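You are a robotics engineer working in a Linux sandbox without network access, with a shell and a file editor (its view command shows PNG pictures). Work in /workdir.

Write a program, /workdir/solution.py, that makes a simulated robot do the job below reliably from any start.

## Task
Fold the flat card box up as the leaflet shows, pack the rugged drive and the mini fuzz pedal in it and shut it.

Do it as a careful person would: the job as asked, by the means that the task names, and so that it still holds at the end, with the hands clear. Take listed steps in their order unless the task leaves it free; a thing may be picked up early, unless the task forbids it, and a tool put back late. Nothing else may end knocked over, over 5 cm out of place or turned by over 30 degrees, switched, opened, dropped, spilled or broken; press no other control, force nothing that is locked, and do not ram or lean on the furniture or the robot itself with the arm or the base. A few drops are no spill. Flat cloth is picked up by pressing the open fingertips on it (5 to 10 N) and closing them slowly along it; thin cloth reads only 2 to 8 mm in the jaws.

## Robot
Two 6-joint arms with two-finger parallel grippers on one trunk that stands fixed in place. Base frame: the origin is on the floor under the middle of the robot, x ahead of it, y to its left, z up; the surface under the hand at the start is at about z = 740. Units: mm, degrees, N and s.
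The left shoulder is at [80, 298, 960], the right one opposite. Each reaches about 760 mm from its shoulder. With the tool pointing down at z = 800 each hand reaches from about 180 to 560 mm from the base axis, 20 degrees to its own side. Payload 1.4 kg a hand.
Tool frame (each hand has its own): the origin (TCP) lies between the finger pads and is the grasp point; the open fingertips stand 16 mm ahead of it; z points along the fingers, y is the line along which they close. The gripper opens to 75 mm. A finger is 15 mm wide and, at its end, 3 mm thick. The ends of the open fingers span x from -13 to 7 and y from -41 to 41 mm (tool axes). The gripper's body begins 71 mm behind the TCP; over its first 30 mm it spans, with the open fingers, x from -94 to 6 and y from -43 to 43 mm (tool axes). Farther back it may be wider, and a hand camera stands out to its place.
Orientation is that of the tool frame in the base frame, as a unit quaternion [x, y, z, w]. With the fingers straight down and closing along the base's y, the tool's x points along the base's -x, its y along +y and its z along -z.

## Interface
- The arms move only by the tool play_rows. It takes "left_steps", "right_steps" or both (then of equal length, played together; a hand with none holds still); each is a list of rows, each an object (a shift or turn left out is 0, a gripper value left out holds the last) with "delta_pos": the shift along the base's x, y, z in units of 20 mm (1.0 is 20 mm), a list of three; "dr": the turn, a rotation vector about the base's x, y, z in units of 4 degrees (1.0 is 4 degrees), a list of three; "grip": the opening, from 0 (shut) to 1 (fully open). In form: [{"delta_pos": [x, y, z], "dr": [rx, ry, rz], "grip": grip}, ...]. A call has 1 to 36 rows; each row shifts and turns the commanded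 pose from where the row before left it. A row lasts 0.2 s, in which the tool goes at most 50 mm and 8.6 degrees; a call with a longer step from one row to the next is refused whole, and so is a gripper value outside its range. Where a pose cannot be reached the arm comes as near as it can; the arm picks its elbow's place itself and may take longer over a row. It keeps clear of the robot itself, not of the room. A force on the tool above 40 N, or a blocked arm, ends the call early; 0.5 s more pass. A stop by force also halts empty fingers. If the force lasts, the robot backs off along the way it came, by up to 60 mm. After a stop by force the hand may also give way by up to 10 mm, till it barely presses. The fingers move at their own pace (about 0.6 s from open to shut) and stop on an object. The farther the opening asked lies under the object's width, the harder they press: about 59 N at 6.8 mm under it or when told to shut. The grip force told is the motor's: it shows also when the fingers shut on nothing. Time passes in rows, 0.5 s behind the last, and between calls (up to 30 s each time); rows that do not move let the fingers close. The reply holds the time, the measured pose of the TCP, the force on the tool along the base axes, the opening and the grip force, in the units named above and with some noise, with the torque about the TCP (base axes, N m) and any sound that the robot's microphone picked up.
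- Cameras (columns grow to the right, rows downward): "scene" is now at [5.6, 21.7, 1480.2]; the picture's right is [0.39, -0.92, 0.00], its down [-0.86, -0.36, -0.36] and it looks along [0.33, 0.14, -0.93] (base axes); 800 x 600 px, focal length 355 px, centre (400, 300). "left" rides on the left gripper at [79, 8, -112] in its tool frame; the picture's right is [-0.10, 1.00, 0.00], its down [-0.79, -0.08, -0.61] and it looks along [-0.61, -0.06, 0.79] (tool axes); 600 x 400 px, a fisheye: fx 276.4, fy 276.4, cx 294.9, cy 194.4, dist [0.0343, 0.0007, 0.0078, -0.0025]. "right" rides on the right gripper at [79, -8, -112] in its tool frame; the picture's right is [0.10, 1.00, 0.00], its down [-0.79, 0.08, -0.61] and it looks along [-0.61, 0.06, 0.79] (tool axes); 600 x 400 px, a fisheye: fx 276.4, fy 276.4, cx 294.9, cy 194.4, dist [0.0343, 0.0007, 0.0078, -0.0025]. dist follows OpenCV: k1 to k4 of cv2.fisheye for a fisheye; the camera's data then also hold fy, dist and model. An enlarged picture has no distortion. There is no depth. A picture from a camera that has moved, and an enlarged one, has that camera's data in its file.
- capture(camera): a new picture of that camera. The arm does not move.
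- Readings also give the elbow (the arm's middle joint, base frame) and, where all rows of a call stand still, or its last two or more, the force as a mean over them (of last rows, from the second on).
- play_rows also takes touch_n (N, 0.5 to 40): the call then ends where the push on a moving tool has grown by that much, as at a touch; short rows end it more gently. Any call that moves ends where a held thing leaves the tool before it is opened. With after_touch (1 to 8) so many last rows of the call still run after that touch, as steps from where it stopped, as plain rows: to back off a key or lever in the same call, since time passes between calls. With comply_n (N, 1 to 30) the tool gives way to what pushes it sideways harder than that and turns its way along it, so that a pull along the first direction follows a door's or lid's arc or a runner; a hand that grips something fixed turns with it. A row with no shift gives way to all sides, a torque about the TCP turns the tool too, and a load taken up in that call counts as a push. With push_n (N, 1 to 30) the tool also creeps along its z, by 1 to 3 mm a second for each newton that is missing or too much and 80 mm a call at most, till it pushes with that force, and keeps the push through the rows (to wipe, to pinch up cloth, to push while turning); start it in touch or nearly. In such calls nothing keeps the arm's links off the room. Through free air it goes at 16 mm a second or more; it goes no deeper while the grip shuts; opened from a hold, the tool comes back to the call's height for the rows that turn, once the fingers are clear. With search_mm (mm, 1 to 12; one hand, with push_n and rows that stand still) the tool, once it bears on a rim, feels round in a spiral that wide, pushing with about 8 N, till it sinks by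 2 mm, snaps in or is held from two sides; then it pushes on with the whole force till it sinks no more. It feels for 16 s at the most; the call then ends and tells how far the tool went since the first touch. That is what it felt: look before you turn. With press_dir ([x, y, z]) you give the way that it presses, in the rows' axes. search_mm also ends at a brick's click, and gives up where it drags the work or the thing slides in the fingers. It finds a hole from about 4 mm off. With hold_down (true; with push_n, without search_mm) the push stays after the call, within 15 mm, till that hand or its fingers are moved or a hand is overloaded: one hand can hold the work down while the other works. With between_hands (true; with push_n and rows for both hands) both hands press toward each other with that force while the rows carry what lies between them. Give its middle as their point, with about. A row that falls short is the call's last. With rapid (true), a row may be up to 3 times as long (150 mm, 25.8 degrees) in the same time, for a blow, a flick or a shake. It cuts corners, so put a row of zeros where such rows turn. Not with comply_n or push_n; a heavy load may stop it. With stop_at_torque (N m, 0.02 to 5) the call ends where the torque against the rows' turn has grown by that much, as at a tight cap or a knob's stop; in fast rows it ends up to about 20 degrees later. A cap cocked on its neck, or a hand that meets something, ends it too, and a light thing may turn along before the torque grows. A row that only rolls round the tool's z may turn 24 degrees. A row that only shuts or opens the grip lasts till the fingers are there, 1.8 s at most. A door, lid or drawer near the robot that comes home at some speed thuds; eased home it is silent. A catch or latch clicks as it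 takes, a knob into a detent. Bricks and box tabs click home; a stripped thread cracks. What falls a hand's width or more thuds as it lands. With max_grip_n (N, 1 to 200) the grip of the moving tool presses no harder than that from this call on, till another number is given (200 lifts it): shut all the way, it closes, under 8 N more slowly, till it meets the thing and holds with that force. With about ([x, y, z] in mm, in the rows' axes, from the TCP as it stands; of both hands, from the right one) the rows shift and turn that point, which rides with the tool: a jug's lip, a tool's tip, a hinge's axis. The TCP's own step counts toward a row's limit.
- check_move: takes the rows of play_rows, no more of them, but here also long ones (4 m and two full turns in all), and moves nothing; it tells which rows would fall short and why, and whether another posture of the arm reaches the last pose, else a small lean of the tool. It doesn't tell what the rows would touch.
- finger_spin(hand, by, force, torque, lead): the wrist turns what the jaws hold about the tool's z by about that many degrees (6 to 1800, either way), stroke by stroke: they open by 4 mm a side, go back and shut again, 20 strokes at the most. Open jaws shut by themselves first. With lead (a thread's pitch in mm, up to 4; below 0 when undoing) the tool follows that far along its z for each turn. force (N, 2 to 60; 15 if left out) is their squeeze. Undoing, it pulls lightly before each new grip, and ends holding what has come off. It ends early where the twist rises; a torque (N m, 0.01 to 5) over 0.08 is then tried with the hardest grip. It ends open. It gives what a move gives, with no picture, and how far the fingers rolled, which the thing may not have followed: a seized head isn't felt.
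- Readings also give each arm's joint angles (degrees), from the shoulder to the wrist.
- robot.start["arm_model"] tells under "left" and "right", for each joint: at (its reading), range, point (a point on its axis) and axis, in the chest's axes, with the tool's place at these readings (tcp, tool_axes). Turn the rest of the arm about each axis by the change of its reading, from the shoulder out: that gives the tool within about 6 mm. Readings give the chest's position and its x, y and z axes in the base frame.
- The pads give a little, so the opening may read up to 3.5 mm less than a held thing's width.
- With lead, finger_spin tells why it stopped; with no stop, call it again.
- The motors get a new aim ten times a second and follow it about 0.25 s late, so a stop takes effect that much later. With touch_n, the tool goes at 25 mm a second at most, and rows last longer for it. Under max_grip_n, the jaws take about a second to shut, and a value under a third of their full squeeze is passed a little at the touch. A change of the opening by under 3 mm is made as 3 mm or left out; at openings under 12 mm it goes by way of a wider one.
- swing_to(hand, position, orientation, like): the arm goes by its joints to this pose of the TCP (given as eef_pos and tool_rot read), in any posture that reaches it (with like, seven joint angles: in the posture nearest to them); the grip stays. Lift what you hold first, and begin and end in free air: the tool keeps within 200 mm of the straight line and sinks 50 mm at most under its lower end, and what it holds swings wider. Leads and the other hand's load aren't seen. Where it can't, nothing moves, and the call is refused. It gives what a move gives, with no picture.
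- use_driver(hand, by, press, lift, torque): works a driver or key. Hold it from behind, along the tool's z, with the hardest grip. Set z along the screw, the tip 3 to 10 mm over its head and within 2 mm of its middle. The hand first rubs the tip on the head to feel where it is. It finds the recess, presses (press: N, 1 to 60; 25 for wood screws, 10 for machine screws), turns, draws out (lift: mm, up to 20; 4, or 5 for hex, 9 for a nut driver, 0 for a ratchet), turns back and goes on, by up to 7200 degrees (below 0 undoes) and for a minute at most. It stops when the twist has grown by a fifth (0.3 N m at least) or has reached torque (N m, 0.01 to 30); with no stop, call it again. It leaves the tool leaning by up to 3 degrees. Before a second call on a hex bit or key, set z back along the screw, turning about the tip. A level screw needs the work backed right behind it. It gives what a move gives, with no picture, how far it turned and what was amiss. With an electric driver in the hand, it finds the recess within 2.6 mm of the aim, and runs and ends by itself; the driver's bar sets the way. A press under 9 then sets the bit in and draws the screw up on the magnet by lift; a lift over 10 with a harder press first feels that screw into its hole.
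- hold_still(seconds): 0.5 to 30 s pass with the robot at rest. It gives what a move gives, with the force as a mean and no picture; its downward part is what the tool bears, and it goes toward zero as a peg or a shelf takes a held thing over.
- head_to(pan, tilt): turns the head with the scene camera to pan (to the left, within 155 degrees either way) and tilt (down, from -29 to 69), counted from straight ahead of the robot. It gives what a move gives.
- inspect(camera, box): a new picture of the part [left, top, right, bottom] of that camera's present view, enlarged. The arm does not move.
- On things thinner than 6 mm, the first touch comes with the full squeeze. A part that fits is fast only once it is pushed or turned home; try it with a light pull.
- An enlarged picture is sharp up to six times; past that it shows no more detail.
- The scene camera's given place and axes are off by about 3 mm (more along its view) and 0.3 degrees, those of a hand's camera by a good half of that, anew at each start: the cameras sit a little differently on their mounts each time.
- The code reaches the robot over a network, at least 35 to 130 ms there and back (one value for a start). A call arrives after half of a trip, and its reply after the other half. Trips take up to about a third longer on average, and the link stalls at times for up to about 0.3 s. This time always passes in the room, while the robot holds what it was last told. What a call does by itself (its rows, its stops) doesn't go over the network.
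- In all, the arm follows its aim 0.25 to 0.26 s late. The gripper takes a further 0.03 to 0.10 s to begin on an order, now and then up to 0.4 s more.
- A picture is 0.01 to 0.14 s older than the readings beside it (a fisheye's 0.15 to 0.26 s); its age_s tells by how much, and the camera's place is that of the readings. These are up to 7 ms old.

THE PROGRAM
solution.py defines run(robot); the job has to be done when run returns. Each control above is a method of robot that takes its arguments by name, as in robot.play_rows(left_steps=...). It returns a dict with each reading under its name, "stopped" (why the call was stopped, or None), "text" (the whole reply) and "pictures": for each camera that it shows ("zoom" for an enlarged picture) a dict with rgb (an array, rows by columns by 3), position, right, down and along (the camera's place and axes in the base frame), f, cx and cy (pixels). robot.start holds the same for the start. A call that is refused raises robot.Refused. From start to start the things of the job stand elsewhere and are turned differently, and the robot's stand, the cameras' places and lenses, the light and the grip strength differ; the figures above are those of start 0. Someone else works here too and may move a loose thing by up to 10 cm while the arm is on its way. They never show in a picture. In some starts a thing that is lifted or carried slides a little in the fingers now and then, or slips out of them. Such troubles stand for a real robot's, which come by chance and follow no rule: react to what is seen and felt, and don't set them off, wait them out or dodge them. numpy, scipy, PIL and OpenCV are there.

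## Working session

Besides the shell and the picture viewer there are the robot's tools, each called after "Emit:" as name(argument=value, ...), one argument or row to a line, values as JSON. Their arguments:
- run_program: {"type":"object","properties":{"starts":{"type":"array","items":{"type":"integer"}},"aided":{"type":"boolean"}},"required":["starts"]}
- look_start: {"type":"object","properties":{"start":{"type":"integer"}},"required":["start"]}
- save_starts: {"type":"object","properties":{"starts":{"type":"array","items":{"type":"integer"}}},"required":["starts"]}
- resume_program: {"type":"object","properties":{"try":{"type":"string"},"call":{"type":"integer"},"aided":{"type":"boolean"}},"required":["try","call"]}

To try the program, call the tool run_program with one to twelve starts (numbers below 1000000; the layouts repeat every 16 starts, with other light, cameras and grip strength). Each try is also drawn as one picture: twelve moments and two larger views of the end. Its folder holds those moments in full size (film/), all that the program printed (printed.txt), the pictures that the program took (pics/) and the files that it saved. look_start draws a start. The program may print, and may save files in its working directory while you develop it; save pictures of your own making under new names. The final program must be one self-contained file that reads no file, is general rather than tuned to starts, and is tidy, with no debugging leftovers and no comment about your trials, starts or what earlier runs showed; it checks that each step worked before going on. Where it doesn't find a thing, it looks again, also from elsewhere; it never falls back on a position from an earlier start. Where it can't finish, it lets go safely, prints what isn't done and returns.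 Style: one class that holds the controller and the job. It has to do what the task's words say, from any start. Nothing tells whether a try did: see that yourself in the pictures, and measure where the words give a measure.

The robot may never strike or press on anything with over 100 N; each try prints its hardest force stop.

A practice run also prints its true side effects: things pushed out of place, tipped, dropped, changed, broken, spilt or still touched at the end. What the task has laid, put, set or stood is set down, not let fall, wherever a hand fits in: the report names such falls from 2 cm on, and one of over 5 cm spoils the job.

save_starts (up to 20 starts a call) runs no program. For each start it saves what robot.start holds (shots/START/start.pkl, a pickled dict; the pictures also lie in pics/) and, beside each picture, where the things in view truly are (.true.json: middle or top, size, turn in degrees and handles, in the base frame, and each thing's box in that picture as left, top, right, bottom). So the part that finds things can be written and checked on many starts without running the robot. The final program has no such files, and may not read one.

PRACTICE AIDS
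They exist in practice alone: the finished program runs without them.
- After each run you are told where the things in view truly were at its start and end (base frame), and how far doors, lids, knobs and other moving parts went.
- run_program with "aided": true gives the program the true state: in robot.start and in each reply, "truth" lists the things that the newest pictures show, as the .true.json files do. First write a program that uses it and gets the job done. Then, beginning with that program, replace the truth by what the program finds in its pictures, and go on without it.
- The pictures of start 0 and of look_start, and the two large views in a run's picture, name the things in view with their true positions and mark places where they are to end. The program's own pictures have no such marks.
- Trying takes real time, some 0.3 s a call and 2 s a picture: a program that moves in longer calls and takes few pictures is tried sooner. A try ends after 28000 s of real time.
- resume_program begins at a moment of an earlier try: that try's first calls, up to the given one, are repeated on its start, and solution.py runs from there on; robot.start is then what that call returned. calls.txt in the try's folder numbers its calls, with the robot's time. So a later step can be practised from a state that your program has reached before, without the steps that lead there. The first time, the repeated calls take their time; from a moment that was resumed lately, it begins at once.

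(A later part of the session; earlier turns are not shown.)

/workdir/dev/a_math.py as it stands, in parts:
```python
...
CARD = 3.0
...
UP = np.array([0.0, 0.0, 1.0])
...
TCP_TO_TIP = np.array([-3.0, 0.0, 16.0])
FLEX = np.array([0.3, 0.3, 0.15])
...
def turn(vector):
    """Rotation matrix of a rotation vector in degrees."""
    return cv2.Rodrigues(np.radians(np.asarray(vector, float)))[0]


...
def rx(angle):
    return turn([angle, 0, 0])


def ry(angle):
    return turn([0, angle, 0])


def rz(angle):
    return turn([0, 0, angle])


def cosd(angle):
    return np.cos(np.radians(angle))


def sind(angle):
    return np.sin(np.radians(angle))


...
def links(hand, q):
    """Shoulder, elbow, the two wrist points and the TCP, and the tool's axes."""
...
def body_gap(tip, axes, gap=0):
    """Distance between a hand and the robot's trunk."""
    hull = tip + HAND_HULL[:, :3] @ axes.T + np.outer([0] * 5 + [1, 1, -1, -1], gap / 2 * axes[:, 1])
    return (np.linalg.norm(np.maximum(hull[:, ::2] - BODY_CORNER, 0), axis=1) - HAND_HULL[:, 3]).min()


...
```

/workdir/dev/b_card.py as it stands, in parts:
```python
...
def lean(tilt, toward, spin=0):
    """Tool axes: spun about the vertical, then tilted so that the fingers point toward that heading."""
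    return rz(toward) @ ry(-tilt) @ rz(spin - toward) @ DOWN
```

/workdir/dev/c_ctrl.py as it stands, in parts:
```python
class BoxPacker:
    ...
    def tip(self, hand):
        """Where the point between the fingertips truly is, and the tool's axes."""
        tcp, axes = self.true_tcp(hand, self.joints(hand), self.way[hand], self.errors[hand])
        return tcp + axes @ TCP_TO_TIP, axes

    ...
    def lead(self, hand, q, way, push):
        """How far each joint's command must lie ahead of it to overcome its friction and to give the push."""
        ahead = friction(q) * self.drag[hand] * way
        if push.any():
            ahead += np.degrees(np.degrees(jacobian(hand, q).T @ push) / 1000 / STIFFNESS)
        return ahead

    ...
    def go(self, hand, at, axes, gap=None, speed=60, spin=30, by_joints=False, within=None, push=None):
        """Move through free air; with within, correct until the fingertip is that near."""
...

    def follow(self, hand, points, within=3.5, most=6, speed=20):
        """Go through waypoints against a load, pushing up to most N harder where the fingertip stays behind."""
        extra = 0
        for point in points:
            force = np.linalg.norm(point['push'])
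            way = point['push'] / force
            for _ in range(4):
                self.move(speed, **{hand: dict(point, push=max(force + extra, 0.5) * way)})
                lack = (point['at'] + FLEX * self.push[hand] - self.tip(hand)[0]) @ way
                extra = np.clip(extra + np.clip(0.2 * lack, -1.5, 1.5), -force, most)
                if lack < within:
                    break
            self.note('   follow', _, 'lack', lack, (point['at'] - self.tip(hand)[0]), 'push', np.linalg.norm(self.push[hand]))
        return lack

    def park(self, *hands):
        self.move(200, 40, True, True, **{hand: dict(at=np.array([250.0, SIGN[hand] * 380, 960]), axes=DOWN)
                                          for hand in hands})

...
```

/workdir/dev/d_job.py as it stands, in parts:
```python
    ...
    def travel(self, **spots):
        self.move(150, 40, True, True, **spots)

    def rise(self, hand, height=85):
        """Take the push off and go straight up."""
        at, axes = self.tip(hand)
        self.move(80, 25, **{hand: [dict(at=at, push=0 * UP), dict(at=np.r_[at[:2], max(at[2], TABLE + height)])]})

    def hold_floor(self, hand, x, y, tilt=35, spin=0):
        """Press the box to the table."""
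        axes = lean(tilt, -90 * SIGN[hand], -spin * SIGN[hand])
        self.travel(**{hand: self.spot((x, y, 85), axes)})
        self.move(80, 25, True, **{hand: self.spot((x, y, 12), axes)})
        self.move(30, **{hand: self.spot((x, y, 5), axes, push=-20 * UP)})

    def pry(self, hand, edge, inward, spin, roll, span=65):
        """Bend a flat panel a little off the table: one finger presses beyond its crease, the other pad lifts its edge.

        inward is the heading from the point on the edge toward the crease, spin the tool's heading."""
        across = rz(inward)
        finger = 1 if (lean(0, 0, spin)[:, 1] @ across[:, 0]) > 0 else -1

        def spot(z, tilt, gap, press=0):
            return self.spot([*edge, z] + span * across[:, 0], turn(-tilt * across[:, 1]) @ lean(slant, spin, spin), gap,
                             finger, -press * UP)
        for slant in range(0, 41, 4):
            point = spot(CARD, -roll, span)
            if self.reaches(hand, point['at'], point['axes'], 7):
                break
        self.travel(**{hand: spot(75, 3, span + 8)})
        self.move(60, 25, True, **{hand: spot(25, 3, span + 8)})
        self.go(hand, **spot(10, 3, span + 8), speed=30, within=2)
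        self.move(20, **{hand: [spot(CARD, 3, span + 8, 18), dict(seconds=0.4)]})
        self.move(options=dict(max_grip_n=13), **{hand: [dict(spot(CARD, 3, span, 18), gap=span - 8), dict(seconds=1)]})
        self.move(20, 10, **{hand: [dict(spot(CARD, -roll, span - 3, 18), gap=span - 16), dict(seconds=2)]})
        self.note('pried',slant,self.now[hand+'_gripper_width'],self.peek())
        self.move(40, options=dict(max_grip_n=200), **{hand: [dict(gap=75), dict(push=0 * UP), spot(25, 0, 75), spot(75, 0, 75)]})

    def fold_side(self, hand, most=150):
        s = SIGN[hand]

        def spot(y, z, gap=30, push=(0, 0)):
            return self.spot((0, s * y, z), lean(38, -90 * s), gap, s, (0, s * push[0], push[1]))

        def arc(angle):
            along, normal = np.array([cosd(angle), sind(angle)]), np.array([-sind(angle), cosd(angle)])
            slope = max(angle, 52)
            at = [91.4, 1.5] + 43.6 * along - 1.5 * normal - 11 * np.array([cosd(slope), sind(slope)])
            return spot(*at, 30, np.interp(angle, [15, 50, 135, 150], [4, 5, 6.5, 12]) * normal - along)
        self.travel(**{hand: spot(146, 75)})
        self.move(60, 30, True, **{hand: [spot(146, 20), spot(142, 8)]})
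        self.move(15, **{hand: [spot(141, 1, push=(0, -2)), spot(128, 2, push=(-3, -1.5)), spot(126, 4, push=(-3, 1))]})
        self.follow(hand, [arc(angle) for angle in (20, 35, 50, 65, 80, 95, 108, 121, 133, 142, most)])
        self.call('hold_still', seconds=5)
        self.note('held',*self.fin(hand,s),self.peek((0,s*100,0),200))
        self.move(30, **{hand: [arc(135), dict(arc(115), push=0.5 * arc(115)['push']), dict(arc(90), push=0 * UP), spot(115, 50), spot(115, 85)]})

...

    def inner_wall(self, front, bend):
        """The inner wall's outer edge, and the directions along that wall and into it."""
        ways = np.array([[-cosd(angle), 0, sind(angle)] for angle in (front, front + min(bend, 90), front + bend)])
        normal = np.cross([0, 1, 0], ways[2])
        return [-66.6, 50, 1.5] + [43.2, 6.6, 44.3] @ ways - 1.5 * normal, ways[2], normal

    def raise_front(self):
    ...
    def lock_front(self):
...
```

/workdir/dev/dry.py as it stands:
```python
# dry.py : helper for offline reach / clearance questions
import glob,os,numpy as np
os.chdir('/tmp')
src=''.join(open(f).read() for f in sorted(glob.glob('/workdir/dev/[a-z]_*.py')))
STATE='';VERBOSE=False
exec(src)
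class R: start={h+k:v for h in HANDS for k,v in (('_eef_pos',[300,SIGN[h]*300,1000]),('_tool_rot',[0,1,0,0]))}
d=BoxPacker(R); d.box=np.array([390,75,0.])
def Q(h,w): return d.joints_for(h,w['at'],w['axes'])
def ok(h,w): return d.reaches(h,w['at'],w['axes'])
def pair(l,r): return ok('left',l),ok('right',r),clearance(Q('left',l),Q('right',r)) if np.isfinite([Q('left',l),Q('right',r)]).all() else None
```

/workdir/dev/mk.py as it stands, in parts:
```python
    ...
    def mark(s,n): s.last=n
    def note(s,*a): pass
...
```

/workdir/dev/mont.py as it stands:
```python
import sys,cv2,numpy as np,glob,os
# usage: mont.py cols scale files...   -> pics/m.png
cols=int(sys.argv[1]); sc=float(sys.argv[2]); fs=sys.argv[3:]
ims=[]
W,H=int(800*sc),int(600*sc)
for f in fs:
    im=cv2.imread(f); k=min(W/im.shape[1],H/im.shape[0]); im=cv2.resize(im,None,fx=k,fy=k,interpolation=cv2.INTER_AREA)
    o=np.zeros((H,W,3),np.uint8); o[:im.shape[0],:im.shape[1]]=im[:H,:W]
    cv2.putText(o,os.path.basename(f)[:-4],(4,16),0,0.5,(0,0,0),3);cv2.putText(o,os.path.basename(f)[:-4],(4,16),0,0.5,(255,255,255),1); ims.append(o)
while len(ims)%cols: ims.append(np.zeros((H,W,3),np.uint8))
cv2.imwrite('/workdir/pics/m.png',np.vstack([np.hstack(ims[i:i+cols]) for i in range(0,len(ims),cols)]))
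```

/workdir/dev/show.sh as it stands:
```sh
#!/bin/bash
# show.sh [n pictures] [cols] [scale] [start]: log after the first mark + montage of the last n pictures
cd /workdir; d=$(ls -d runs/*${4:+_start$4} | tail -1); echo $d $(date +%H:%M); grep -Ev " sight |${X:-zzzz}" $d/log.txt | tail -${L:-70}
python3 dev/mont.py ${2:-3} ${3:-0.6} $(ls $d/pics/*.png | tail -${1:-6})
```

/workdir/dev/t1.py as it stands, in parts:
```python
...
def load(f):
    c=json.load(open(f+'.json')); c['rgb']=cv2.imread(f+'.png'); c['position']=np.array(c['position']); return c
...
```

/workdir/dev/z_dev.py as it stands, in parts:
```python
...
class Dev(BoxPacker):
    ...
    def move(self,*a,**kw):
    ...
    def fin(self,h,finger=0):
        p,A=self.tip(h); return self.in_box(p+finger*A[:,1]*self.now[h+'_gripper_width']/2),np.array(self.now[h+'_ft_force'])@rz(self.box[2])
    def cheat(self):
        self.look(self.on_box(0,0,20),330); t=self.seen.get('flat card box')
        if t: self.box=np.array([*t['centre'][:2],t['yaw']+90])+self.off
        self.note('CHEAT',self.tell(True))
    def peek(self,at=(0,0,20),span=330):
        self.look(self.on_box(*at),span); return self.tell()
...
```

View /workdir/pics/m.png

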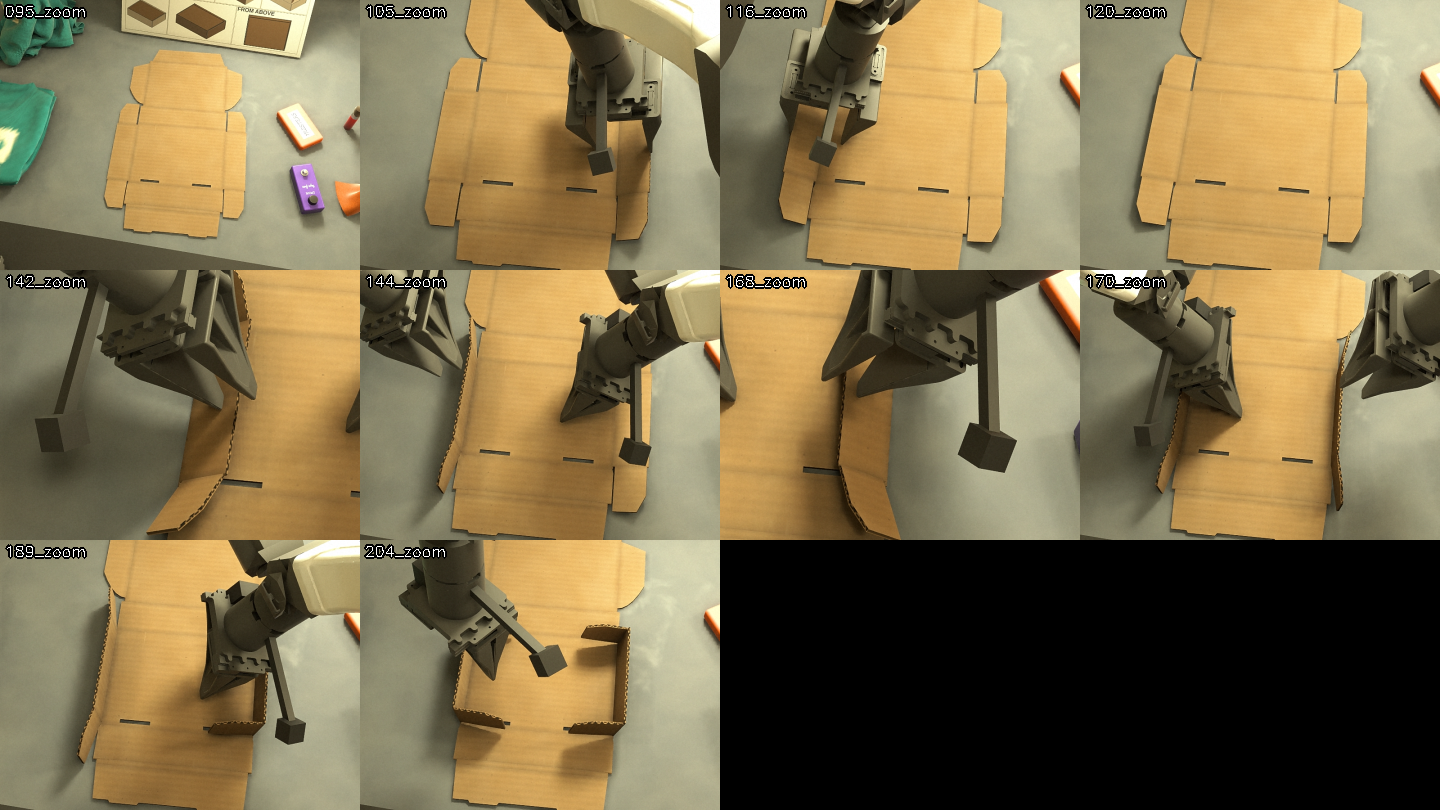

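```bash
cd /workdir && tail -4 runs/050_start13/calls.txt | cut -c1-900; cat > /tmp/q.py <<'E'
exec(open('/workdir/dev/dry.py').read())
import pickle
n,s=pickle.load(open('/workdir/runs/050_start13/states.pkl','rb'))['ears']; d.__dict__.update(pickle.loads(s))
h='left'
w=d.spot([-157.7+65,10,3],turn(-3*np.array([0,1,0]))@lean(0,-90,-90),73,1,-18*UP)
q=Q(h,w); print(q,w['at'],d.errors[h])
for f in (0,6,12,18):
    qq=q+d.lead(h,q,np.array([0,1,0,0,0,0]),-f*UP); L,A=links(h,qq); t=L[-1]+A@TCP_TO_TIP
    print(f,qq,t,body_gap(t,A,73),L[1:4].round().tolist(),A[:,2].round(2).tolist())
E
python3 /tmp/q.py; cat dev/t11.py | head -40; cat dev/e12.py
```

```text
167 342.7 s play_rows
168 344.3 s play_rows
169 345.7 s play_rows
170 347.1 s play_rows
[ 55.4  28.5 124.8  24.8  92.6 -28.8] [246.9  84.5 741.1] [-1.   0.6 -0.  -0.3 -0.1 -2.6 -1.  -3.1  0.3  0.1 -1.7  0.4  0.   0.1  0.1]
0 [ 55.4  29.9 124.8  24.8  92.6 -28.8] [240.1  88.2 737.5] 21.773922823708148 [[146.0, 175.0, 1189.0], [236.0, 44.0, 993.0], [237.0, 44.0, 919.0]] [0.04, 0.02, -1.0]
6 [ 55.4  31.  125.4  23.9  91.7 -28.7] [234.8  90.4 730.3] 17.662913987273214 [[149.0, 172.0, 1186.0], [235.0, 46.0, 986.0], [235.0, 46.0, 912.0]] [0.02, 0.02, -1.0]
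12 [ 55.4  32.1 126.   22.9  90.7 -28.6] [229.4  92.7 723.2] 13.455071494787632 [[151.0, 168.0, 1184.0], [234.0, 47.0, 979.0], [234.0, 48.0, 905.0]] [-0.0, 0.02, -1.0]
18 [ 55.4  33.3 126.6  21.9  89.7 -28.6] [223.9  95.2 716.3] 9.154120545606816 [[154.0, 164.0, 1181.0], [233.0, 48.0, 971.0], [232.0, 50.0, 898.0]] [-0.02, 0.02, -1.0]
import pickle,re,glob,sys,collections
exec(open('dev/a_math.py').read()+open('dev/b_card.py').read())
np.set_printoptions(precision=0,suppress=True,linewidth=200)
data=pickle.load(open('dev/chk2.pkl','rb'))
def frames(h,at,A):
    q=inverse(h,at-A@TCP_TO_TIP,A); L=links(h,q)[0]
    A3=rz(-q[0])@ry(q[1]+q[2]-90); A4=A3@ry(q[3]-90); A5=A4@rx(q[4]-90)
    M=MIRROR if h=='right' else np.eye(3)
    return np.array([np.c_[M@A3,L[2]],np.c_[M@A4,L[3]],np.c_[M@A5,L[3]],np.c_[A@M,at]])
F=[];hit=[]
for P,text in data:
    ms=re.findall(r'\(row (\d+): ([^;]*); short by ([\d.]+)',text)
    if ms:
        m=min(ms,key=lambda m:int(m[0]))
        if 'other arm' not in m[1] or int(m[0])<3: continue
        ks=[int(m[0])-1]
    else: ks=[22,26,30,34]
    for k in ks:
        f=np.array([frames(h,P[h][k][0]+[0,SIGN[h]*2.5,0],P[h][k][1]) for h in HANDS])
        if np.isfinite(f).all(): F.append(f); hit.append(bool(ms))
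F=np.array(F); hit=np.array(hit); print(hit.sum(),len(hit))
def P(i,p): return np.einsum('nhij,j->nhi',F[:,:,i],np.r_[p,1])
def seg(a,b): return np.array([a+(b-a)*t for t in np.linspace(0,1,12)]).transpose(1,2,0,3)
def dist(u,v): return np.minimum(np.linalg.norm(u[:,0,:,None]-v[:,1,None],axis=3).min((1,2)),np.linalg.norm(v[:,0,:,None]-u[:,1,None],axis=3).min((1,2)))
C=dict(fore=seg(P(0,[-245,0,-60]),P(0,[0,0,0])),w=seg(P(0,[0,0,0]),P(1,[0,0,0])),w40=seg(P(0,[0,0,0]),P(1,[40,0,0])),w40b=seg(P(1,[40,0,74]),P(1,[40,0,0])),mot=seg(P(3,[-41,0,-182]),P(3,[-41,0,-100])))
for a in C:
    for b in C:
        if a<=b:
            d=dist(C[a],C[b]); print(a,b,np.percentile(d[hit],[0,10,25,50,75,90,100]),np.percentile(d[~hit],[0,1,5,25]))
def experiment(d):
    out=[]; g=np.random.default_rng(0)
    def rows(hand,poses):
        tcp,ax=d.aim[hand]; R=[]
        for at,A in poses:
            t=at-A@TCP_TO_TIP; R.append(dict(delta_pos=((t-tcp)/20).tolist(),dr=(turn_of(A@ax.T)/4).tolist())); tcp,ax=t,A
        return R
    keep=d.errors; d.errors={h:np.zeros(15) for h in HANDS}; h='left'
    def inlim(at,A): q=d.joints_for(h,at,A); return np.all(q>JOINT_LOW+2) and np.all(q<JOINT_HIGH-2)
    while len(out)<300:
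        A=lean(g.uniform(0,45),g.uniform(-130,60),g.uniform(-120,50)); y=g.uniform(-20,240); z=g.uniform(745,900)
        P=[(np.array([x,y,z]),A) for x in np.arange(380,169,-6.)]
        if not (inlim(*P[0]) and inlim(*P[20])): continue
        r=d.robot.check_move(left_steps=rows(h,P)); out.append((P,r['text']))
    pickle.dump(out,open('chk.pkl','wb')); d.errors=keep
    d.go(h,np.array([350,200,850.]),DOWN)
    for k in range(3):
        tcp,ax=d.aim[h]; tcp=tcp+[0,0,k*4]; b=d.read_pose(h)[0]; o=d.read_pose('right')[0]; t=d.now['t']
        r=d.call('swing_to',hand=h,position=tcp.tolist(),orientation=Rotation.from_matrix(ax).as_quat().tolist(),like=list(d.now[h+'_joint angles'])); d.aim[h]=tcp,ax
        d.note('swing',tcp,b,d.read_pose(h)[0],d.read_pose('right')[0]-o,d.now['t']-t)
    d.go(h,np.array([300,250,800.]),DOWN); d.go(h,np.array([350,200,850.]),DOWN)
```

```bash
cd /workdir && python3 - <<'E'
import re
p='dev/a_math.py'; s=open(p).read()
s=s.replace("np.outer([0] * 5 + [1, 1, -1, -1], gap / 2 * axes[:, 1])","np.outer([0] * 5 + [1, 1.45, -1, -1.45], gap / 2 * axes[:, 1])"); open(p,'w').write(s)
p='dev/d_job.py'; s=open(p).read()
s=s.replace("def pry(self, hand, edge, inward, spin, roll, span=65):","def pry(self, hand, edge, inward, spin, roll, span=65, force=18):")
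s=s.replace("span + 8, 18)","span + 8, force)").replace("span, 18)","span, force)").replace("span - 3, 18)","span - 3, force)").replace("max_grip_n=13","max_grip_n=0.72 * force")
open(p,'w').write(s)
E
cat > dev/e10.py <<'E'
def experiment(d):
    global VERBOSE
    VERBOSE=False
    d.park('left')
    d.hold_floor('left',-8,22,33,15)
    s=-1; ax=lean(15,-90*s)
    d.travel(right=d.spot((0,s*125,85),ax))
    d.move(50,right=[d.spot((0,s*125,30),ax),d.spot((0,s*100,30),ax,push=(0,-s*1.,0)),d.spot((0,s*96,30),ax,push=(0,-s*3.,0)),dict(seconds=2)]); d.note(*d.fin('right'),d.peek())
    d.move(50,right=[d.spot((0,s*125,30),ax),d.spot((0,s*125,85),ax)]); d.note(d.peek()); d.park('right'); d.rise('left'); d.cheat(); d.mark('up')
    d.pry('left',(-157.7,10),0,-90,25,force=14); d.park('left'); d.cheat(); d.mark('pried')
    d.hold_floor('right',15,-30,30,55)
    d.raise_front(); d.cheat(); d.mark('raised')
    d.lock_front(); d.park('left'); d.cheat()
E
python3 dev/mk.py dev/e10.py 050 ears
```

```text
resume call 166
```

Emit:
resume_program(
  try="050_start13",
  call=166,
  aided=true,
)

```text
start 13: the program ran to its end; ended at 467 s after 87 calls; force stops 0; side effects: post box is still touched; picture: runs/051_start13/film.png
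truly, at the start (base frame, mm): flat card box middle [332.0, 72.0, 741.0], turned -71.0 degrees; rugged drive middle [481.0, -154.0, 749.0], turned -56.0 degrees; flat card box inside top [333.0, 72.0, 743.0], turned -71.0 degrees; mini fuzz pedal middle [343.0, -172.0, 756.0], turned 107.0 degrees; flat card box left side middle [296.0, 179.0, 741.0], turned to 0.0 degrees (shut 90.0, open 0.0); flat card box back wall middle [415.0, 100.0, 741.0], turned to -0.0 degrees (shut 90.0, open 0.0); flat card box front wall middle [248.0, 43.0, 741.0], turned to -0.0 degrees (shut 90.0, open 0.0); flat card box left back ear middle [379.0, 207.0, 741.0], turned to 0.0 degrees (shut 90.0, open 0.0); flat card box left front ear middle [210.0, 150.0, 741.0], turned to -0.0 degrees (shut 90.0, open 0.0); flat card box wall top middle [225.0, 35.0, 741.0], turned to -0.0 degrees (shut 90.0, open 0.0); flat card box inner wall middle [202.0, 27.0, 741.0], turned to -0.0 degrees (shut 90.0, open 0.0); flat card box right side middle [368.0, -36.0, 741.0], turned to 0.0 degrees (shut 90.0, open 0.0); flat card box lid middle [494.0, 126.0, 741.0], turned to -0.0 degrees (shut 90.0, open 0.0); flat card box right back ear middle [451.0, -7.0, 741.0], turned to 0.0 degrees (shut 90.0, open 0.0); flat card box right front ear middle [283.0, -64.0, 741.0], turned to 0.0 degrees (shut 90.0, open 0.0); flat card box left lid wing middle [464.0, 225.0, 741.0], turned to 0.0 degrees (shut 90.0, open 0.0)
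truly, at the end (base frame, mm): flat card box middle [383.0, 89.0, 741.0], turned -91.0 degrees; rugged drive middle [481.0, -154.0, 749.0], turned -56.0 degrees; flat card box inside top [385.0, 89.0, 743.0], turned -91.0 degrees; mini fuzz pedal middle [343.0, -172.0, 756.0], turned 107.0 degrees; flat card box right side middle [381.0, -4.0, 763.0], turned to 85.1 degrees (shut 90.0, open 0.0); flat card box right back ear middle [443.0, 19.0, 765.0], turned to 93.6 degrees (shut 90.0, open 0.0); flat card box right front ear middle [315.0, 24.0, 765.0], turned to 83.5 degrees (shut 90.0, open 0.0); flat card box back wall middle [471.0, 87.0, 742.0], turned to 1.1 degrees (shut 90.0, open 0.0); flat card box front wall middle [303.0, 91.0, 759.0], turned to 52.6 degrees (shut 90.0, open 0.0); flat card box left front ear middle [318.0, 156.0, 765.0], turned to 84.0 degrees (shut 90.0, open 0.0); flat card box inner wall middle [307.0, 90.0, 794.0], turned to 67.1 degrees (shut 90.0, open 0.0); flat card box left side middle [385.0, 182.0, 763.0], turned to 85.8 degrees (shut 90.0, open 0.0); flat card box wall top middle [290.0, 91.0, 779.0], turned to 27.2 degrees (shut 90.0, open 0.0); flat card box left back ear middle [447.0, 156.0, 765.0], turned to 92.4 degrees (shut 90.0, open 0.0); flat card box lid middle [554.0, 85.0, 742.0], turned to -1.4 degrees (shut 90.0, open 0.0); flat card box right lid wing middle [555.0, -18.0, 742.0], turned to 1.4 degrees (shut 90.0, open 0.0)
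truly, parts that move: flat card box left side turns from 90 (shut) to 0 (open) degrees: 0 at the start, 0 to 146.5 on the way, 85.8 at the end; flat card box back wall turns from 90 (shut) to 0 (open) degrees: -0 at the start, -0.1 to 5 on the way, 1.1 at the end; flat card box front wall turns from 90 (shut) to 0 (open) degrees: -0 at the start, -0.1 to 91.8 on the way, 52.6 at the end; flat card box left back ear turns from 90 (shut) to 0 (open) degrees: 0 at the start, -27.9 to 159.8 on the way, 92.4 at the end; flat card box left front ear turns from 90 (shut) to 0 (open) degrees: -0 at the start, -27.9 to 144.8 on the way, 84 at the end; flat card box wall top turns from 90 (shut) to 0 (open) degrees: -0 at the start, -0 to 60 on the way, 27.2 at the end; flat card box inner wall turns from 90 (shut) to 0 (open) degrees: -0 at the start, -1.1 to 119.4 on the way, 67.1 at the end; flat card box right side turns from 90 (shut) to 0 (open) degrees: 0 at the start, 0 to 145.2 on the way, 85.1 at the end
```

```bash
cd /workdir && L=70 X=follow dev/show.sh 24 6 0.33
```

```text
runs/051_start13 06:21
173 [  1.  -91.6  32.9] [-9.1 -7.2  1.8] rs=92
175 rs=85
178 CHEAT lb=93 lf=84 ls=85 rb=94 rf=82 rs=85 box=[376, 85, 741],4,t0
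178 === MARK up t 363.8 F [0.8, -0.7, -5.2] [-1.6, 1.0, -1.1]
185 pried 0 48.2 I=-1 lf=83 T=3 box=[376, 85, 742],4,t0
188 CHEAT lb=93 lf=83 ls=85 box=[377, 86, 742],4,t0
188 === MARK pried t 387.0 F [-0.3, -1.2, -5.2] [-1.2, 1.0, -1.1]
199 (6, 17, 10, 70, 13, 1.5) F=3 I=2 lb=92 T=6 box=[378, 86, 741],4,t0
204 (14, 20, 10, 70, 15, 2.5) F=8 I=5 T=10 box=[378, 86, 741],3,t0
209 (28, 20, 12, 70, 18, 2.8) F=13 I=11 T=16 box=[379, 86, 741],3,t0
214 (44, 20, 15, 60, 20, 2.8) F=27 I=13 T=32 box=[380, 85, 741],3,t0
216 (60, 20, 18, 45, 22, 2.8) F=47 I=11 T=35
218 (75, 20, 15, 30, 22, 2.8) F=69 I=8 lf=86 ls=84 rf=86 rs=83 T=30
220 (88, 20, 10, 25, 22, 3) F=88 I=6 lf=89 rf=90 T=26
222 CHEAT F=48 I=1 lb=92 lf=84 ls=84 rb=94 rf=82 rs=83 T=16 box=[380, 85, 741],3,t0
222 === MARK raised t 430.7 F [-0.6, -3.3, -6.3] [0.6, 1.4, 19.2]
226 (62, 16, 18, (1, 0)) [-1.  -0.5 -0.4] F=59 I=2 rf=83 rs=82
228 (78, 20, 18, (2.5, 0)) [-4.3 -1.4 -1.7] F=78 lf=87 ls=83 rf=87 rs=81 T=18
230 (91, 25, 15, (4, -1.5)) [-12.3   0.6  -4.8] F=91 I=6 lf=93 rf=93 T=27
232 (92, 42, 12, (4.5, -4.5)) [-10.8   0.1  -2.4] F=92 I=11 lf=101 ls=82 rf=99 T=38
234 (92, 60, 10, (3.5, -7)) [-9.4 -0.2 -0.4] I=12 lf=102 rf=100 T=55
236 (91, 78, 10, (2, -8.5)) [-5.9 -0.5  0.8] I=30 lf=100 rs=82 T=54
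238 (90, 95, 10, (0.5, -10)) [-0.7 -0.5  5.1] F=90 I=58 lf=95 ls=83 rf=95 rs=83 T=52
240 (90, 110, 10, (0, -12)) [ 3.6 -3.9  8.3] F=86 I=71 lf=89 ls=85 rf=89 rs=85 T=59
242 (90, 125, 5, (0, -12)) [ 3.8 -4.8  8.5] F=87 I=84 ls=86 rs=86
242 === MARK over t 452.4 F [-4.7, 0.1, 5.7] [0.5, 0.9, 19.6]
244 (90, 140, 3, (0, -10)) [ 2.1 -4.9  6.1] 28.4 F=88 I=92
246 (90, 155, 0, (0, -7)) [ 1.3 -4.3  4.2] 22.8 F=89 I=102 ls=87 rs=87
248 (90, 170, 0, (0, -6)) [ 1.6 -4.1  5.5] 13.9 F=90 I=114 lf=90 ls=88 rf=90 rs=88 T=60
250 [-63.7  54.6   7.1] [ 8.1 -1.6  0.1] 8.6 F=91 I=119 box=[379, 85, 741],3,t0
250 === MARK squeezed t 460.9 F [8.2, -1.1, 0.1] [0.4, 0.7, 20.4]
252 STOPPED stopped in row 4 (left hand): the held thing left the tool; the commanded pose is now the measured one
253 CHEAT B=1 F=53 I=67 lb=92 lf=84 ls=86 L=-1 rb=94 rf=84 rw=1 rs=85 T=27 box=[383, 89, 741],-1,t0
253 === MARK end t 467.4 F [0.0, -1.3, -0.2] [-0.4, -1.4, 4.2]
```

View /workdir/pics/m.png

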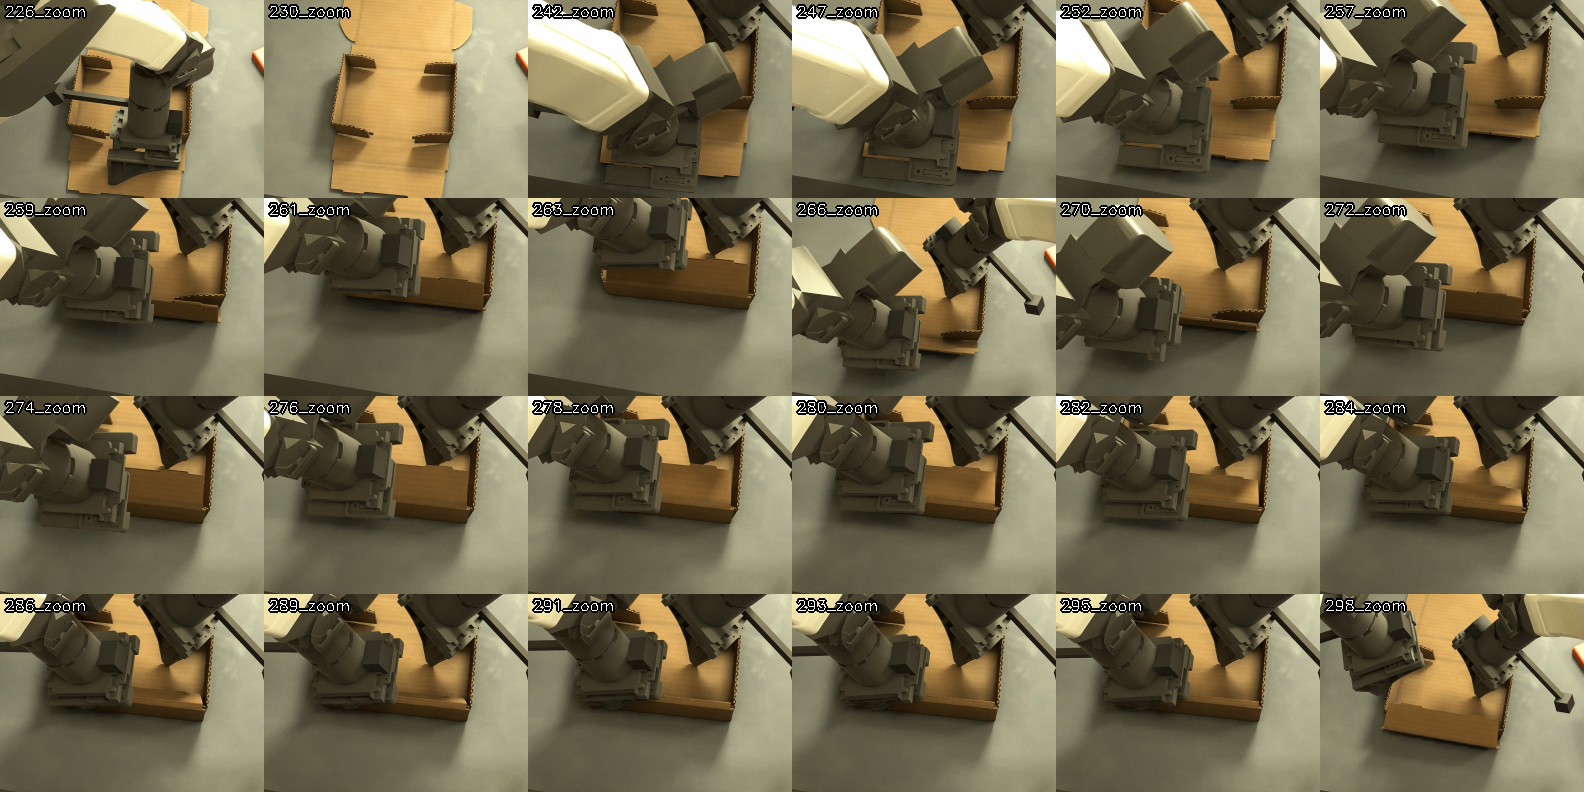

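```bash
cd /workdir
python3 - <<'E'
p='dev/c_ctrl.py'; s=open(p).read()
a=s.index("    def follow("); b=s.index("    def park(")
s=s[:a]+'''    def follow(self, hand, points, within=3.5, most=6, speed=20):
        """Go through waypoints against a load, pushing up to most N harder where the fingertip stays behind."""
        extra = 0
        for point in points:
            way = point.pop('way', point['push'])
            way = way / np.linalg.norm(way)
            for _ in range(4):
                self.move(speed, **{hand: dict(point, push=point['push'] + extra * way)})
                lack = (point['at'] + FLEX * self.push[hand] - self.tip(hand)[0]) @ way
                extra = np.clip(extra + np.clip(0.2 * lack, -1.5, 1.5), 0.5 - point['push'] @ way, most)
                if lack < within:
                    break
            self.note('   follow', _, 'lack', lack, (point['at'] - self.tip(hand)[0]), 'push', self.push[hand])
        return lack

'''+s[b:]
open(p,'w').write(s)
p='dev/d_job.py'; s=open(p).read()
a=s.index("    def inner_wall(")
s=s[:a]+'''    def inner_wall(self, angles, run=44.3):
        """A point on the inner wall's outer face, run mm from its crease, and the directions along and into it."""
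        ways = np.array([[-cosd(angle), 0, sind(angle)] for angle in np.cumsum(angles)])
        normal = np.cross([0, 1, 0], ways[2])
        return [-66.6, 50, 1.5] + [43.2, 6.6, run] @ ways - 1.5 * normal, ways[2], normal

    def raise_front(self):
        def lift(front, depth, force=1.0, off=0):
            edge = self.inner_wall((front, min(front / 2, 6) * force, min(front / 2, 5) * force))[0]
            inward = [-66.6, 50, 1.5] - edge
            inward /= np.linalg.norm(inward)
            way = np.cross(inward, [0, 1, 0])
            tilt = np.interp(front, [0, 50, 90], [8, 20, 14])
            at = edge - depth * ry(-tilt)[:, 2] - [off, 0, 0]
            push = np.interp(front, [0, 10, 30], [-1.5, 3.3, 2.8]) * way + np.interp(front, [12, 55], [5.5, 0]) * inward
            return self.spot(at, ry(-tilt) @ rx(-np.interp(front, [25, 60], [0, 20])) @ lean(0, 0, -90),
                             np.interp(front, [30, 70], [70, 42]), -1, force * push, way=way)

        def crease(top, push):
            at, along, normal = self.inner_wall((90, top, 6), 15)
            return self.spot(at, ry(-12) @ rx(-20) @ lean(0, 0, -90), 42, -1, (push[0], 0, push[1]), way=normal)
        self.travel(left=lift(0, -75, 0, -2))
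        self.move(50, 25, True, left=lift(0, -6, 0, 7))
        self.move(15, left=[dict(lift(0, 0, 0, 6), push=-2 * UP), dict(lift(0, 1), seconds=1)])
        for front in (2, 5, 9, 14, 20, 27):
            self.move(10, left=lift(front, 3)); self.note(front,*self.fin('left',-1),self.peek((-70,20,30),250))
        self.move(25, left=[dict(seconds=2), lift(14, 3, 0.5), lift(10, 3, 0, 5), lift(10, 14, 0, 5)]); self.note(self.peek())
        for a in ((12,16),(20,17),(32,18),(46,21),(60,25),(75,29),(88,30)):
            self.follow('left',[lift(*a)],most=2); self.note(a,*self.fin('left',-1),self.peek((-70,20,30),250))
        self.mark('upright')
        for a in ((12,(6,-2)),(25,(7,-5)),(40,(6.5,-8)),(55,(5,-11)),(70,(3,-14)),(82,(1.5,-16)),(90,(1,-17))):
            self.move(15,left=[crease(*a),dict(seconds=.6)]); self.note(a,self.planned['left'][0]-self.tip('left')[0],self.peek((-70,20,30),250))
        self.move(30, left=[dict(seconds=3), crease(70, (2, -6)), crease(50, (0, 0))])
        at, axes = self.tip('left')
        self.move(50, left=[dict(at=at + rz(self.box[2]) @ [-35, 0, 5]), dict(at=at + rz(self.box[2]) @ [-35, 0, 50])])

    def lock_front(self):
        hand='left'

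        def roll_over(angles, tilt, push, off=0, up=0):
            edge, along, normal = self.inner_wall(angles, 32)
            at = edge - off * normal + [-np.interp(sum(angles), [90, 130, 200], [6, 3, 0]), 0, up]
            gap = min(52, at[0] + 68) if sum(angles) > 190 else np.interp(angles[0], [60, 85], [0, 52])
            return self.spot(at, ry(-tilt) @ rx(-22) @ lean(0, 0, -90), gap, 1, (push[0], 0, push[1]))
        self.travel(**{hand: roll_over((50, 48, 2), 15, (0, 0), 10, 40)})
        self.move(50, 25, True, **{hand: roll_over((50, 48, 2), 15, (0, 0), 10)})
        for a in (((62,55,3),15,(1.5,-1)),((78,66,6),15,(2,-3.5)),((90,80,10),12,(2,-7)),((90,86,25),10,(0.5,-10)),((90,86,40),5,(0,-11))):
            self.move(20,**{hand:[roll_over(*a),dict(seconds=.6)]}); self.note(a,self.planned[hand][0]-self.tip(hand)[0],self.peek((-50,0,30),250))
        self.mark('over')
        for a in (((90,86,55),3,(0,-10)),((90,86,70),0,(0,-7)),((90,86,85),0,(0,-6))):
            self.move(10,**{hand:[roll_over(*a),dict(seconds=.6)]}); self.note(a,self.planned[hand][0]-self.tip(hand)[0],self.now[hand+'_gripper_width'],self.peek((-50,0,30),250))
        self.move(10,**{hand:[dict(roll_over((90,90,90),0,(0,-8)),gap=5),dict(seconds=1)]}); self.note(*self.fin(hand),self.now[hand+'_gripper_width'],self.peek((-50,0,30),250))
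        self.mark('squeezed')
        self.move(30,left=[dict(push=0*UP),dict(gap=40),self.spot((-63,50,90),rx(-22)@lean(0,0,-90),40)])
'''
open(p,'w').write(s)
E
cat > dev/e10.py <<'E'
def experiment(d):
    global VERBOSE
    VERBOSE=False
    d.park('left')
    d.hold_floor('right',15,-30,30,55)
    d.raise_front(); d.cheat(); d.mark('raised')
    d.lock_front(); d.park('left'); d.cheat()
E
python3 dev/mk.py dev/e10.py 051 up
```

```text
resume call 178
```

Emit:
resume_program(
  try="051_start13",
  call=178,
  aided=true,
)

```text
start 13: the program ran to its end; ended at 459 s after 75 calls; force stops 0; side effects: post box is still touched; picture: runs/052_start13/film.png
truly, at the start (base frame, mm): flat card box middle [332.0, 72.0, 741.0], turned -71.0 degrees; rugged drive middle [481.0, -154.0, 749.0], turned -56.0 degrees; flat card box inside top [333.0, 72.0, 743.0], turned -71.0 degrees; mini fuzz pedal middle [343.0, -172.0, 756.0], turned 107.0 degrees; flat card box left side middle [296.0, 179.0, 741.0], turned to 0.0 degrees (shut 90.0, open 0.0); flat card box back wall middle [415.0, 100.0, 741.0], turned to -0.0 degrees (shut 90.0, open 0.0); flat card box front wall middle [248.0, 43.0, 741.0], turned to -0.0 degrees (shut 90.0, open 0.0); flat card box left back ear middle [379.0, 207.0, 741.0], turned to 0.0 degrees (shut 90.0, open 0.0); flat card box left front ear middle [210.0, 150.0, 741.0], turned to -0.0 degrees (shut 90.0, open 0.0); flat card box wall top middle [225.0, 35.0, 741.0], turned to -0.0 degrees (shut 90.0, open 0.0); flat card box inner wall middle [202.0, 27.0, 741.0], turned to -0.0 degrees (shut 90.0, open 0.0); flat card box right side middle [368.0, -36.0, 741.0], turned to 0.0 degrees (shut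 90.0, open 0.0); flat card box lid middle [494.0, 126.0, 741.0], turned to -0.0 degrees (shut 90.0, open 0.0); flat card box right back ear middle [451.0, -7.0, 741.0], turned to 0.0 degrees (shut 90.0, open 0.0); flat card box right front ear middle [283.0, -64.0, 741.0], turned to 0.0 degrees (shut 90.0, open 0.0); flat card box left lid wing middle [464.0, 225.0, 741.0], turned to 0.0 degrees (shut 90.0, open 0.0)
truly, at the end (base frame, mm): flat card box middle [376.0, 85.0, 741.0], turned -86.0 degrees; rugged drive middle [481.0, -154.0, 749.0], turned -56.0 degrees; flat card box inside top [378.0, 85.0, 743.0], turned -86.0 degrees; mini fuzz pedal middle [343.0, -172.0, 756.0], turned 107.0 degrees; flat card box right side middle [382.0, -8.0, 763.0], turned to 85.1 degrees (shut 90.0, open 0.0); flat card box right back ear middle [442.0, 20.0, 765.0], turned to 93.9 degrees (shut 90.0, open 0.0); flat card box right front ear middle [314.0, 14.0, 765.0], turned to 82.0 degrees (shut 90.0, open 0.0); flat card box back wall middle [464.0, 91.0, 741.0], turned to 0.1 degrees (shut 90.0, open 0.0); flat card box front wall middle [288.0, 79.0, 741.0], turned to -0.0 degrees (shut 90.0, open 0.0); flat card box left back ear middle [433.0, 162.0, 768.0], turned to 92.7 degrees (shut 90.0, open 0.0); flat card box wall top middle [263.0, 78.0, 742.0], turned to 0.6 degrees (shut 90.0, open 0.0); flat card box left side middle [369.0, 182.0, 762.0], turned to 75.5 degrees (shut 90.0, open 0.0); flat card box inner wall middle [239.0, 76.0, 742.0], turned to 0.8 degrees (shut 90.0, open 0.0); flat card box left front ear middle [284.0, 163.0, 766.0], turned to 30.3 degrees (shut 90.0, open 0.0); flat card box lid middle [547.0, 97.0, 742.0], turned to -0.1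 degrees (shut 90.0, open 0.0); flat card box right lid wing middle [556.0, -6.0, 742.0], turned to 0.1 degrees (shut 90.0, open 0.0)
truly, parts that move: flat card box left side turns from 90 (shut) to 0 (open) degrees: 0 at the start, 0 to 84.8 on the way, 75.5 at the end; flat card box back wall turns from 90 (shut) to 0 (open) degrees: -0 at the start, -0 to 0.1 on the way, 0.1 at the end; flat card box front wall turns from 90 (shut) to 0 (open) degrees: -0 at the start, -0 to 3.6 on the way, -0 at the end; flat card box left back ear turns from 90 (shut) to 0 (open) degrees: 0 at the start, 0 to 92.8 on the way, 92.7 at the end; flat card box left front ear turns from 90 (shut) to 0 (open) degrees: -0 at the start, -0 to 93.7 on the way, 30.3 at the end; flat card box wall top turns from 90 (shut) to 0 (open) degrees: -0 at the start, -0 to 1.6 on the way, 0.6 at the end; flat card box inner wall turns from 90 (shut) to 0 (open) degrees: -0 at the start, -0 to 1.2 on the way, 0.8 at the end; flat card box right side turns from 90 (shut) to 0 (open) degrees: 0 at the start, 0 to 91.8 on the way, 85.1 at the end
```

```bash
cd /workdir && L=70 X=follow dev/show.sh 18 6 0.33
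```

```text
runs/052_start13 06:24
187 2 [-158.6   50.9    2.9] [ 1.7 -4.5 -5.5] F=1
189 5 [-157.8   51.     9. ] [ 0.6 -2.5 -5.1] F=4 I=1 T=2
191 9 [-145.    45.7   24.7] [ 0.5 -0.2 -4.9] F=0 T=1
193 14 [-131.1   36.6   35.5] [ 0.6  0.9 -6.8] 
195 20 [-129.7   37.2   43.9] [ 0.8  1.2 -5.4] 
197 27 [-129.7   41.    52.7] [ 1.2 -6.4 -3.2] 
199 
201 (12, 16) [-130.6   42.2   20.7] [-1.7 -1.2 -4.4] lf=94 ls=84
203 (20, 17) [-123.9   36.9   30.7] [ 1.  -0.4 -5.6] lf=84
205 (32, 18) [-121.9   41.    45.7] [ 1.8 -7.1 -2.7] 
207 (46, 21) [-108.8   43.7   60.6] [ 2.1 -6.9 -0.8] 
209 (60, 25) [-86.   42.6  71.8] [ 2.4 -4.9 -2.1] 
211 (75, 29) [-61.4  42.7  76.1] [-6.6  2.7 -0.1] 
213 (88, 30) [-41.5  44.6  73.6] [-6.3  3.   0.3] 
213 === MARK upright t 409.5 F [-6.5, 2.5, 0.3] [1.8, 2.8, 19.5]
215 (12, (6, -2)) [-27.6   4.6 -14.2] 
217 (25, (7, -5)) [-27.5   1.8 -10.1] 
219 (40, (6.5, -8)) [-20.3  -2.2  -3.8] 
221 (55, (5, -11)) [-10.1  -5.5   4. ] 
223 (70, (3, -14)) [ 10.6 -11.   14.7] 
225 (82, (1.5, -16)) [ 36.7 -21.7  27.3] lf=18 ls=80
227 (90, (1, -17)) [ 47.3 -26.   31.7] lf=8 ls=76
230 CHEAT I=1 lb=93 lf=30 ls=76 rb=94 rf=82 rs=85 T=1 box=[376, 85, 741],4,t0
230 === MARK raised t 428.9 F [2.1, 0.8, -4.5] [1.9, 1.3, 20.1]
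234 ((62, 55, 3), 15, (1.5, -1)) [-7.1 -0.2 -2. ] 
236 ((78, 66, 6), 15, (2, -3.5)) [-3.6 -4.5  2.4] 
238 ((90, 80, 10), 12, (2, -7)) [  4.9 -10.9   9.5] 
240 ((90, 86, 25), 10, (0.5, -10)) [ 26.6 -18.8  17.9] lf=13
242 ((90, 86, 40), 5, (0, -11)) [ 27.3 -20.   18.4] lf=11
242 === MARK over t 443.3 F [-6.4, 0.9, 2.0] [2.2, 0.6, 19.5]
244 ((90, 86, 55), 3, (0, -10)) [ 24.4 -18.   15.6] 29.0 lf=14
246 ((90, 86, 70), 0, (0, -7)) [ 13.9 -11.4  10.9] 22.1 lf=27
248 ((90, 86, 85), 0, (0, -6)) [ 11.4 -12.    9.3] 13.9 lf=29
250 [-68.9  62.    4.4] [ 7.  -0.9  0.5] 5.9 lf=30
250 === MARK squeezed t 451.3 F [7.0, -0.4, 0.5] [0.8, 1.6, 20.0]
253 CHEAT I=1 lb=93 lf=30 ls=76 rb=94 rf=82 rs=85 T=1 box=[376, 85, 741],4,t0
253 === MARK end t 459.1 F [0.7, -0.8, -4.0] [1.9, 0.4, 19.3]
```

```bash
cd /workdir && python3 - <<'E'
p='dev/d_job.py'; s=open(p).read()
a=s.index("        self.travel(**{hand: spot(75, 3, span + 8)})"); b=s.index("    def fold_side(")
s=s[:a]+'''        self.travel(**{hand: spot(75, 1, span + 8)})
        self.move(60, 25, True, **{hand: spot(25, 1, span + 8)})
        self.go(hand, **spot(10, 1, span + 8), speed=30, within=2)
        self.move(20, **{hand: [spot(CARD, 1, span + 8, 19), dict(seconds=0.4)]})
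        self.note('pressed',self.fin(hand,finger)[0],self.fin(hand,-finger)[0])
        self.move(options=dict(max_grip_n=grip), **{hand: [dict(spot(CARD, 1, span, 19), gap=span - 18), dict(seconds=1)]})
        self.note('gripped',self.now[hand+'_gripper_width'],self.fin(hand,finger)[0],self.fin(hand,-finger)[0])
        self.move(20, 10, **{hand: [dict(spot(CARD, -roll, span - 3, 19), gap=span - 18), dict(seconds=2)]})
        self.note('pried',slant,self.now[hand+'_gripper_width'],self.fin(hand,finger)[0],self.fin(hand,-finger)[0],self.peek())
        held = self.now[hand + '_gripper_width'] > span - 15
        self.move(40, options=dict(max_grip_n=200), **{hand: [dict(gap=75), dict(push=0 * UP), spot(25, 0, 75), spot(75, 0, 75)]})
        return held

'''+s[b:]
s=s.replace("span=65, force=18","grip=12, span=65")
a=s.index("        self.travel(left=lift(0, -75, 0, -2))"); b=s.index("        for a in ((12,16)")
s=s[:a]+'''        self.travel(left=lift(0, -75, 0, -2))
        self.move(50, 25, True, left=[lift(0, -35, 0, 6), lift(0, -6, 0, 6)])
        self.move(15, left=[dict(lift(0, 0, 0, 5), push=-2 * UP), dict(lift(0, 1), seconds=1)])
'''+s[b:]
open(p,'w').write(s)
E
cat > dev/e10.py <<'E'
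def experiment(d):
    global VERBOSE
    VERBOSE=False
    assert d.pry('left',(-157.7,10),0,-90,25,9); d.park('left'); d.cheat(); d.mark('pried')
    d.hold_floor('right',15,-30,30,55)
    d.raise_front(); d.cheat(); d.mark('raised')
    d.lock_front(); d.park('left'); d.cheat()
E
python3 dev/mk.py dev/e10.py 051 up
```

```text
resume call 178
DRY EXC [('experiment', 814)] AssertionError()
```

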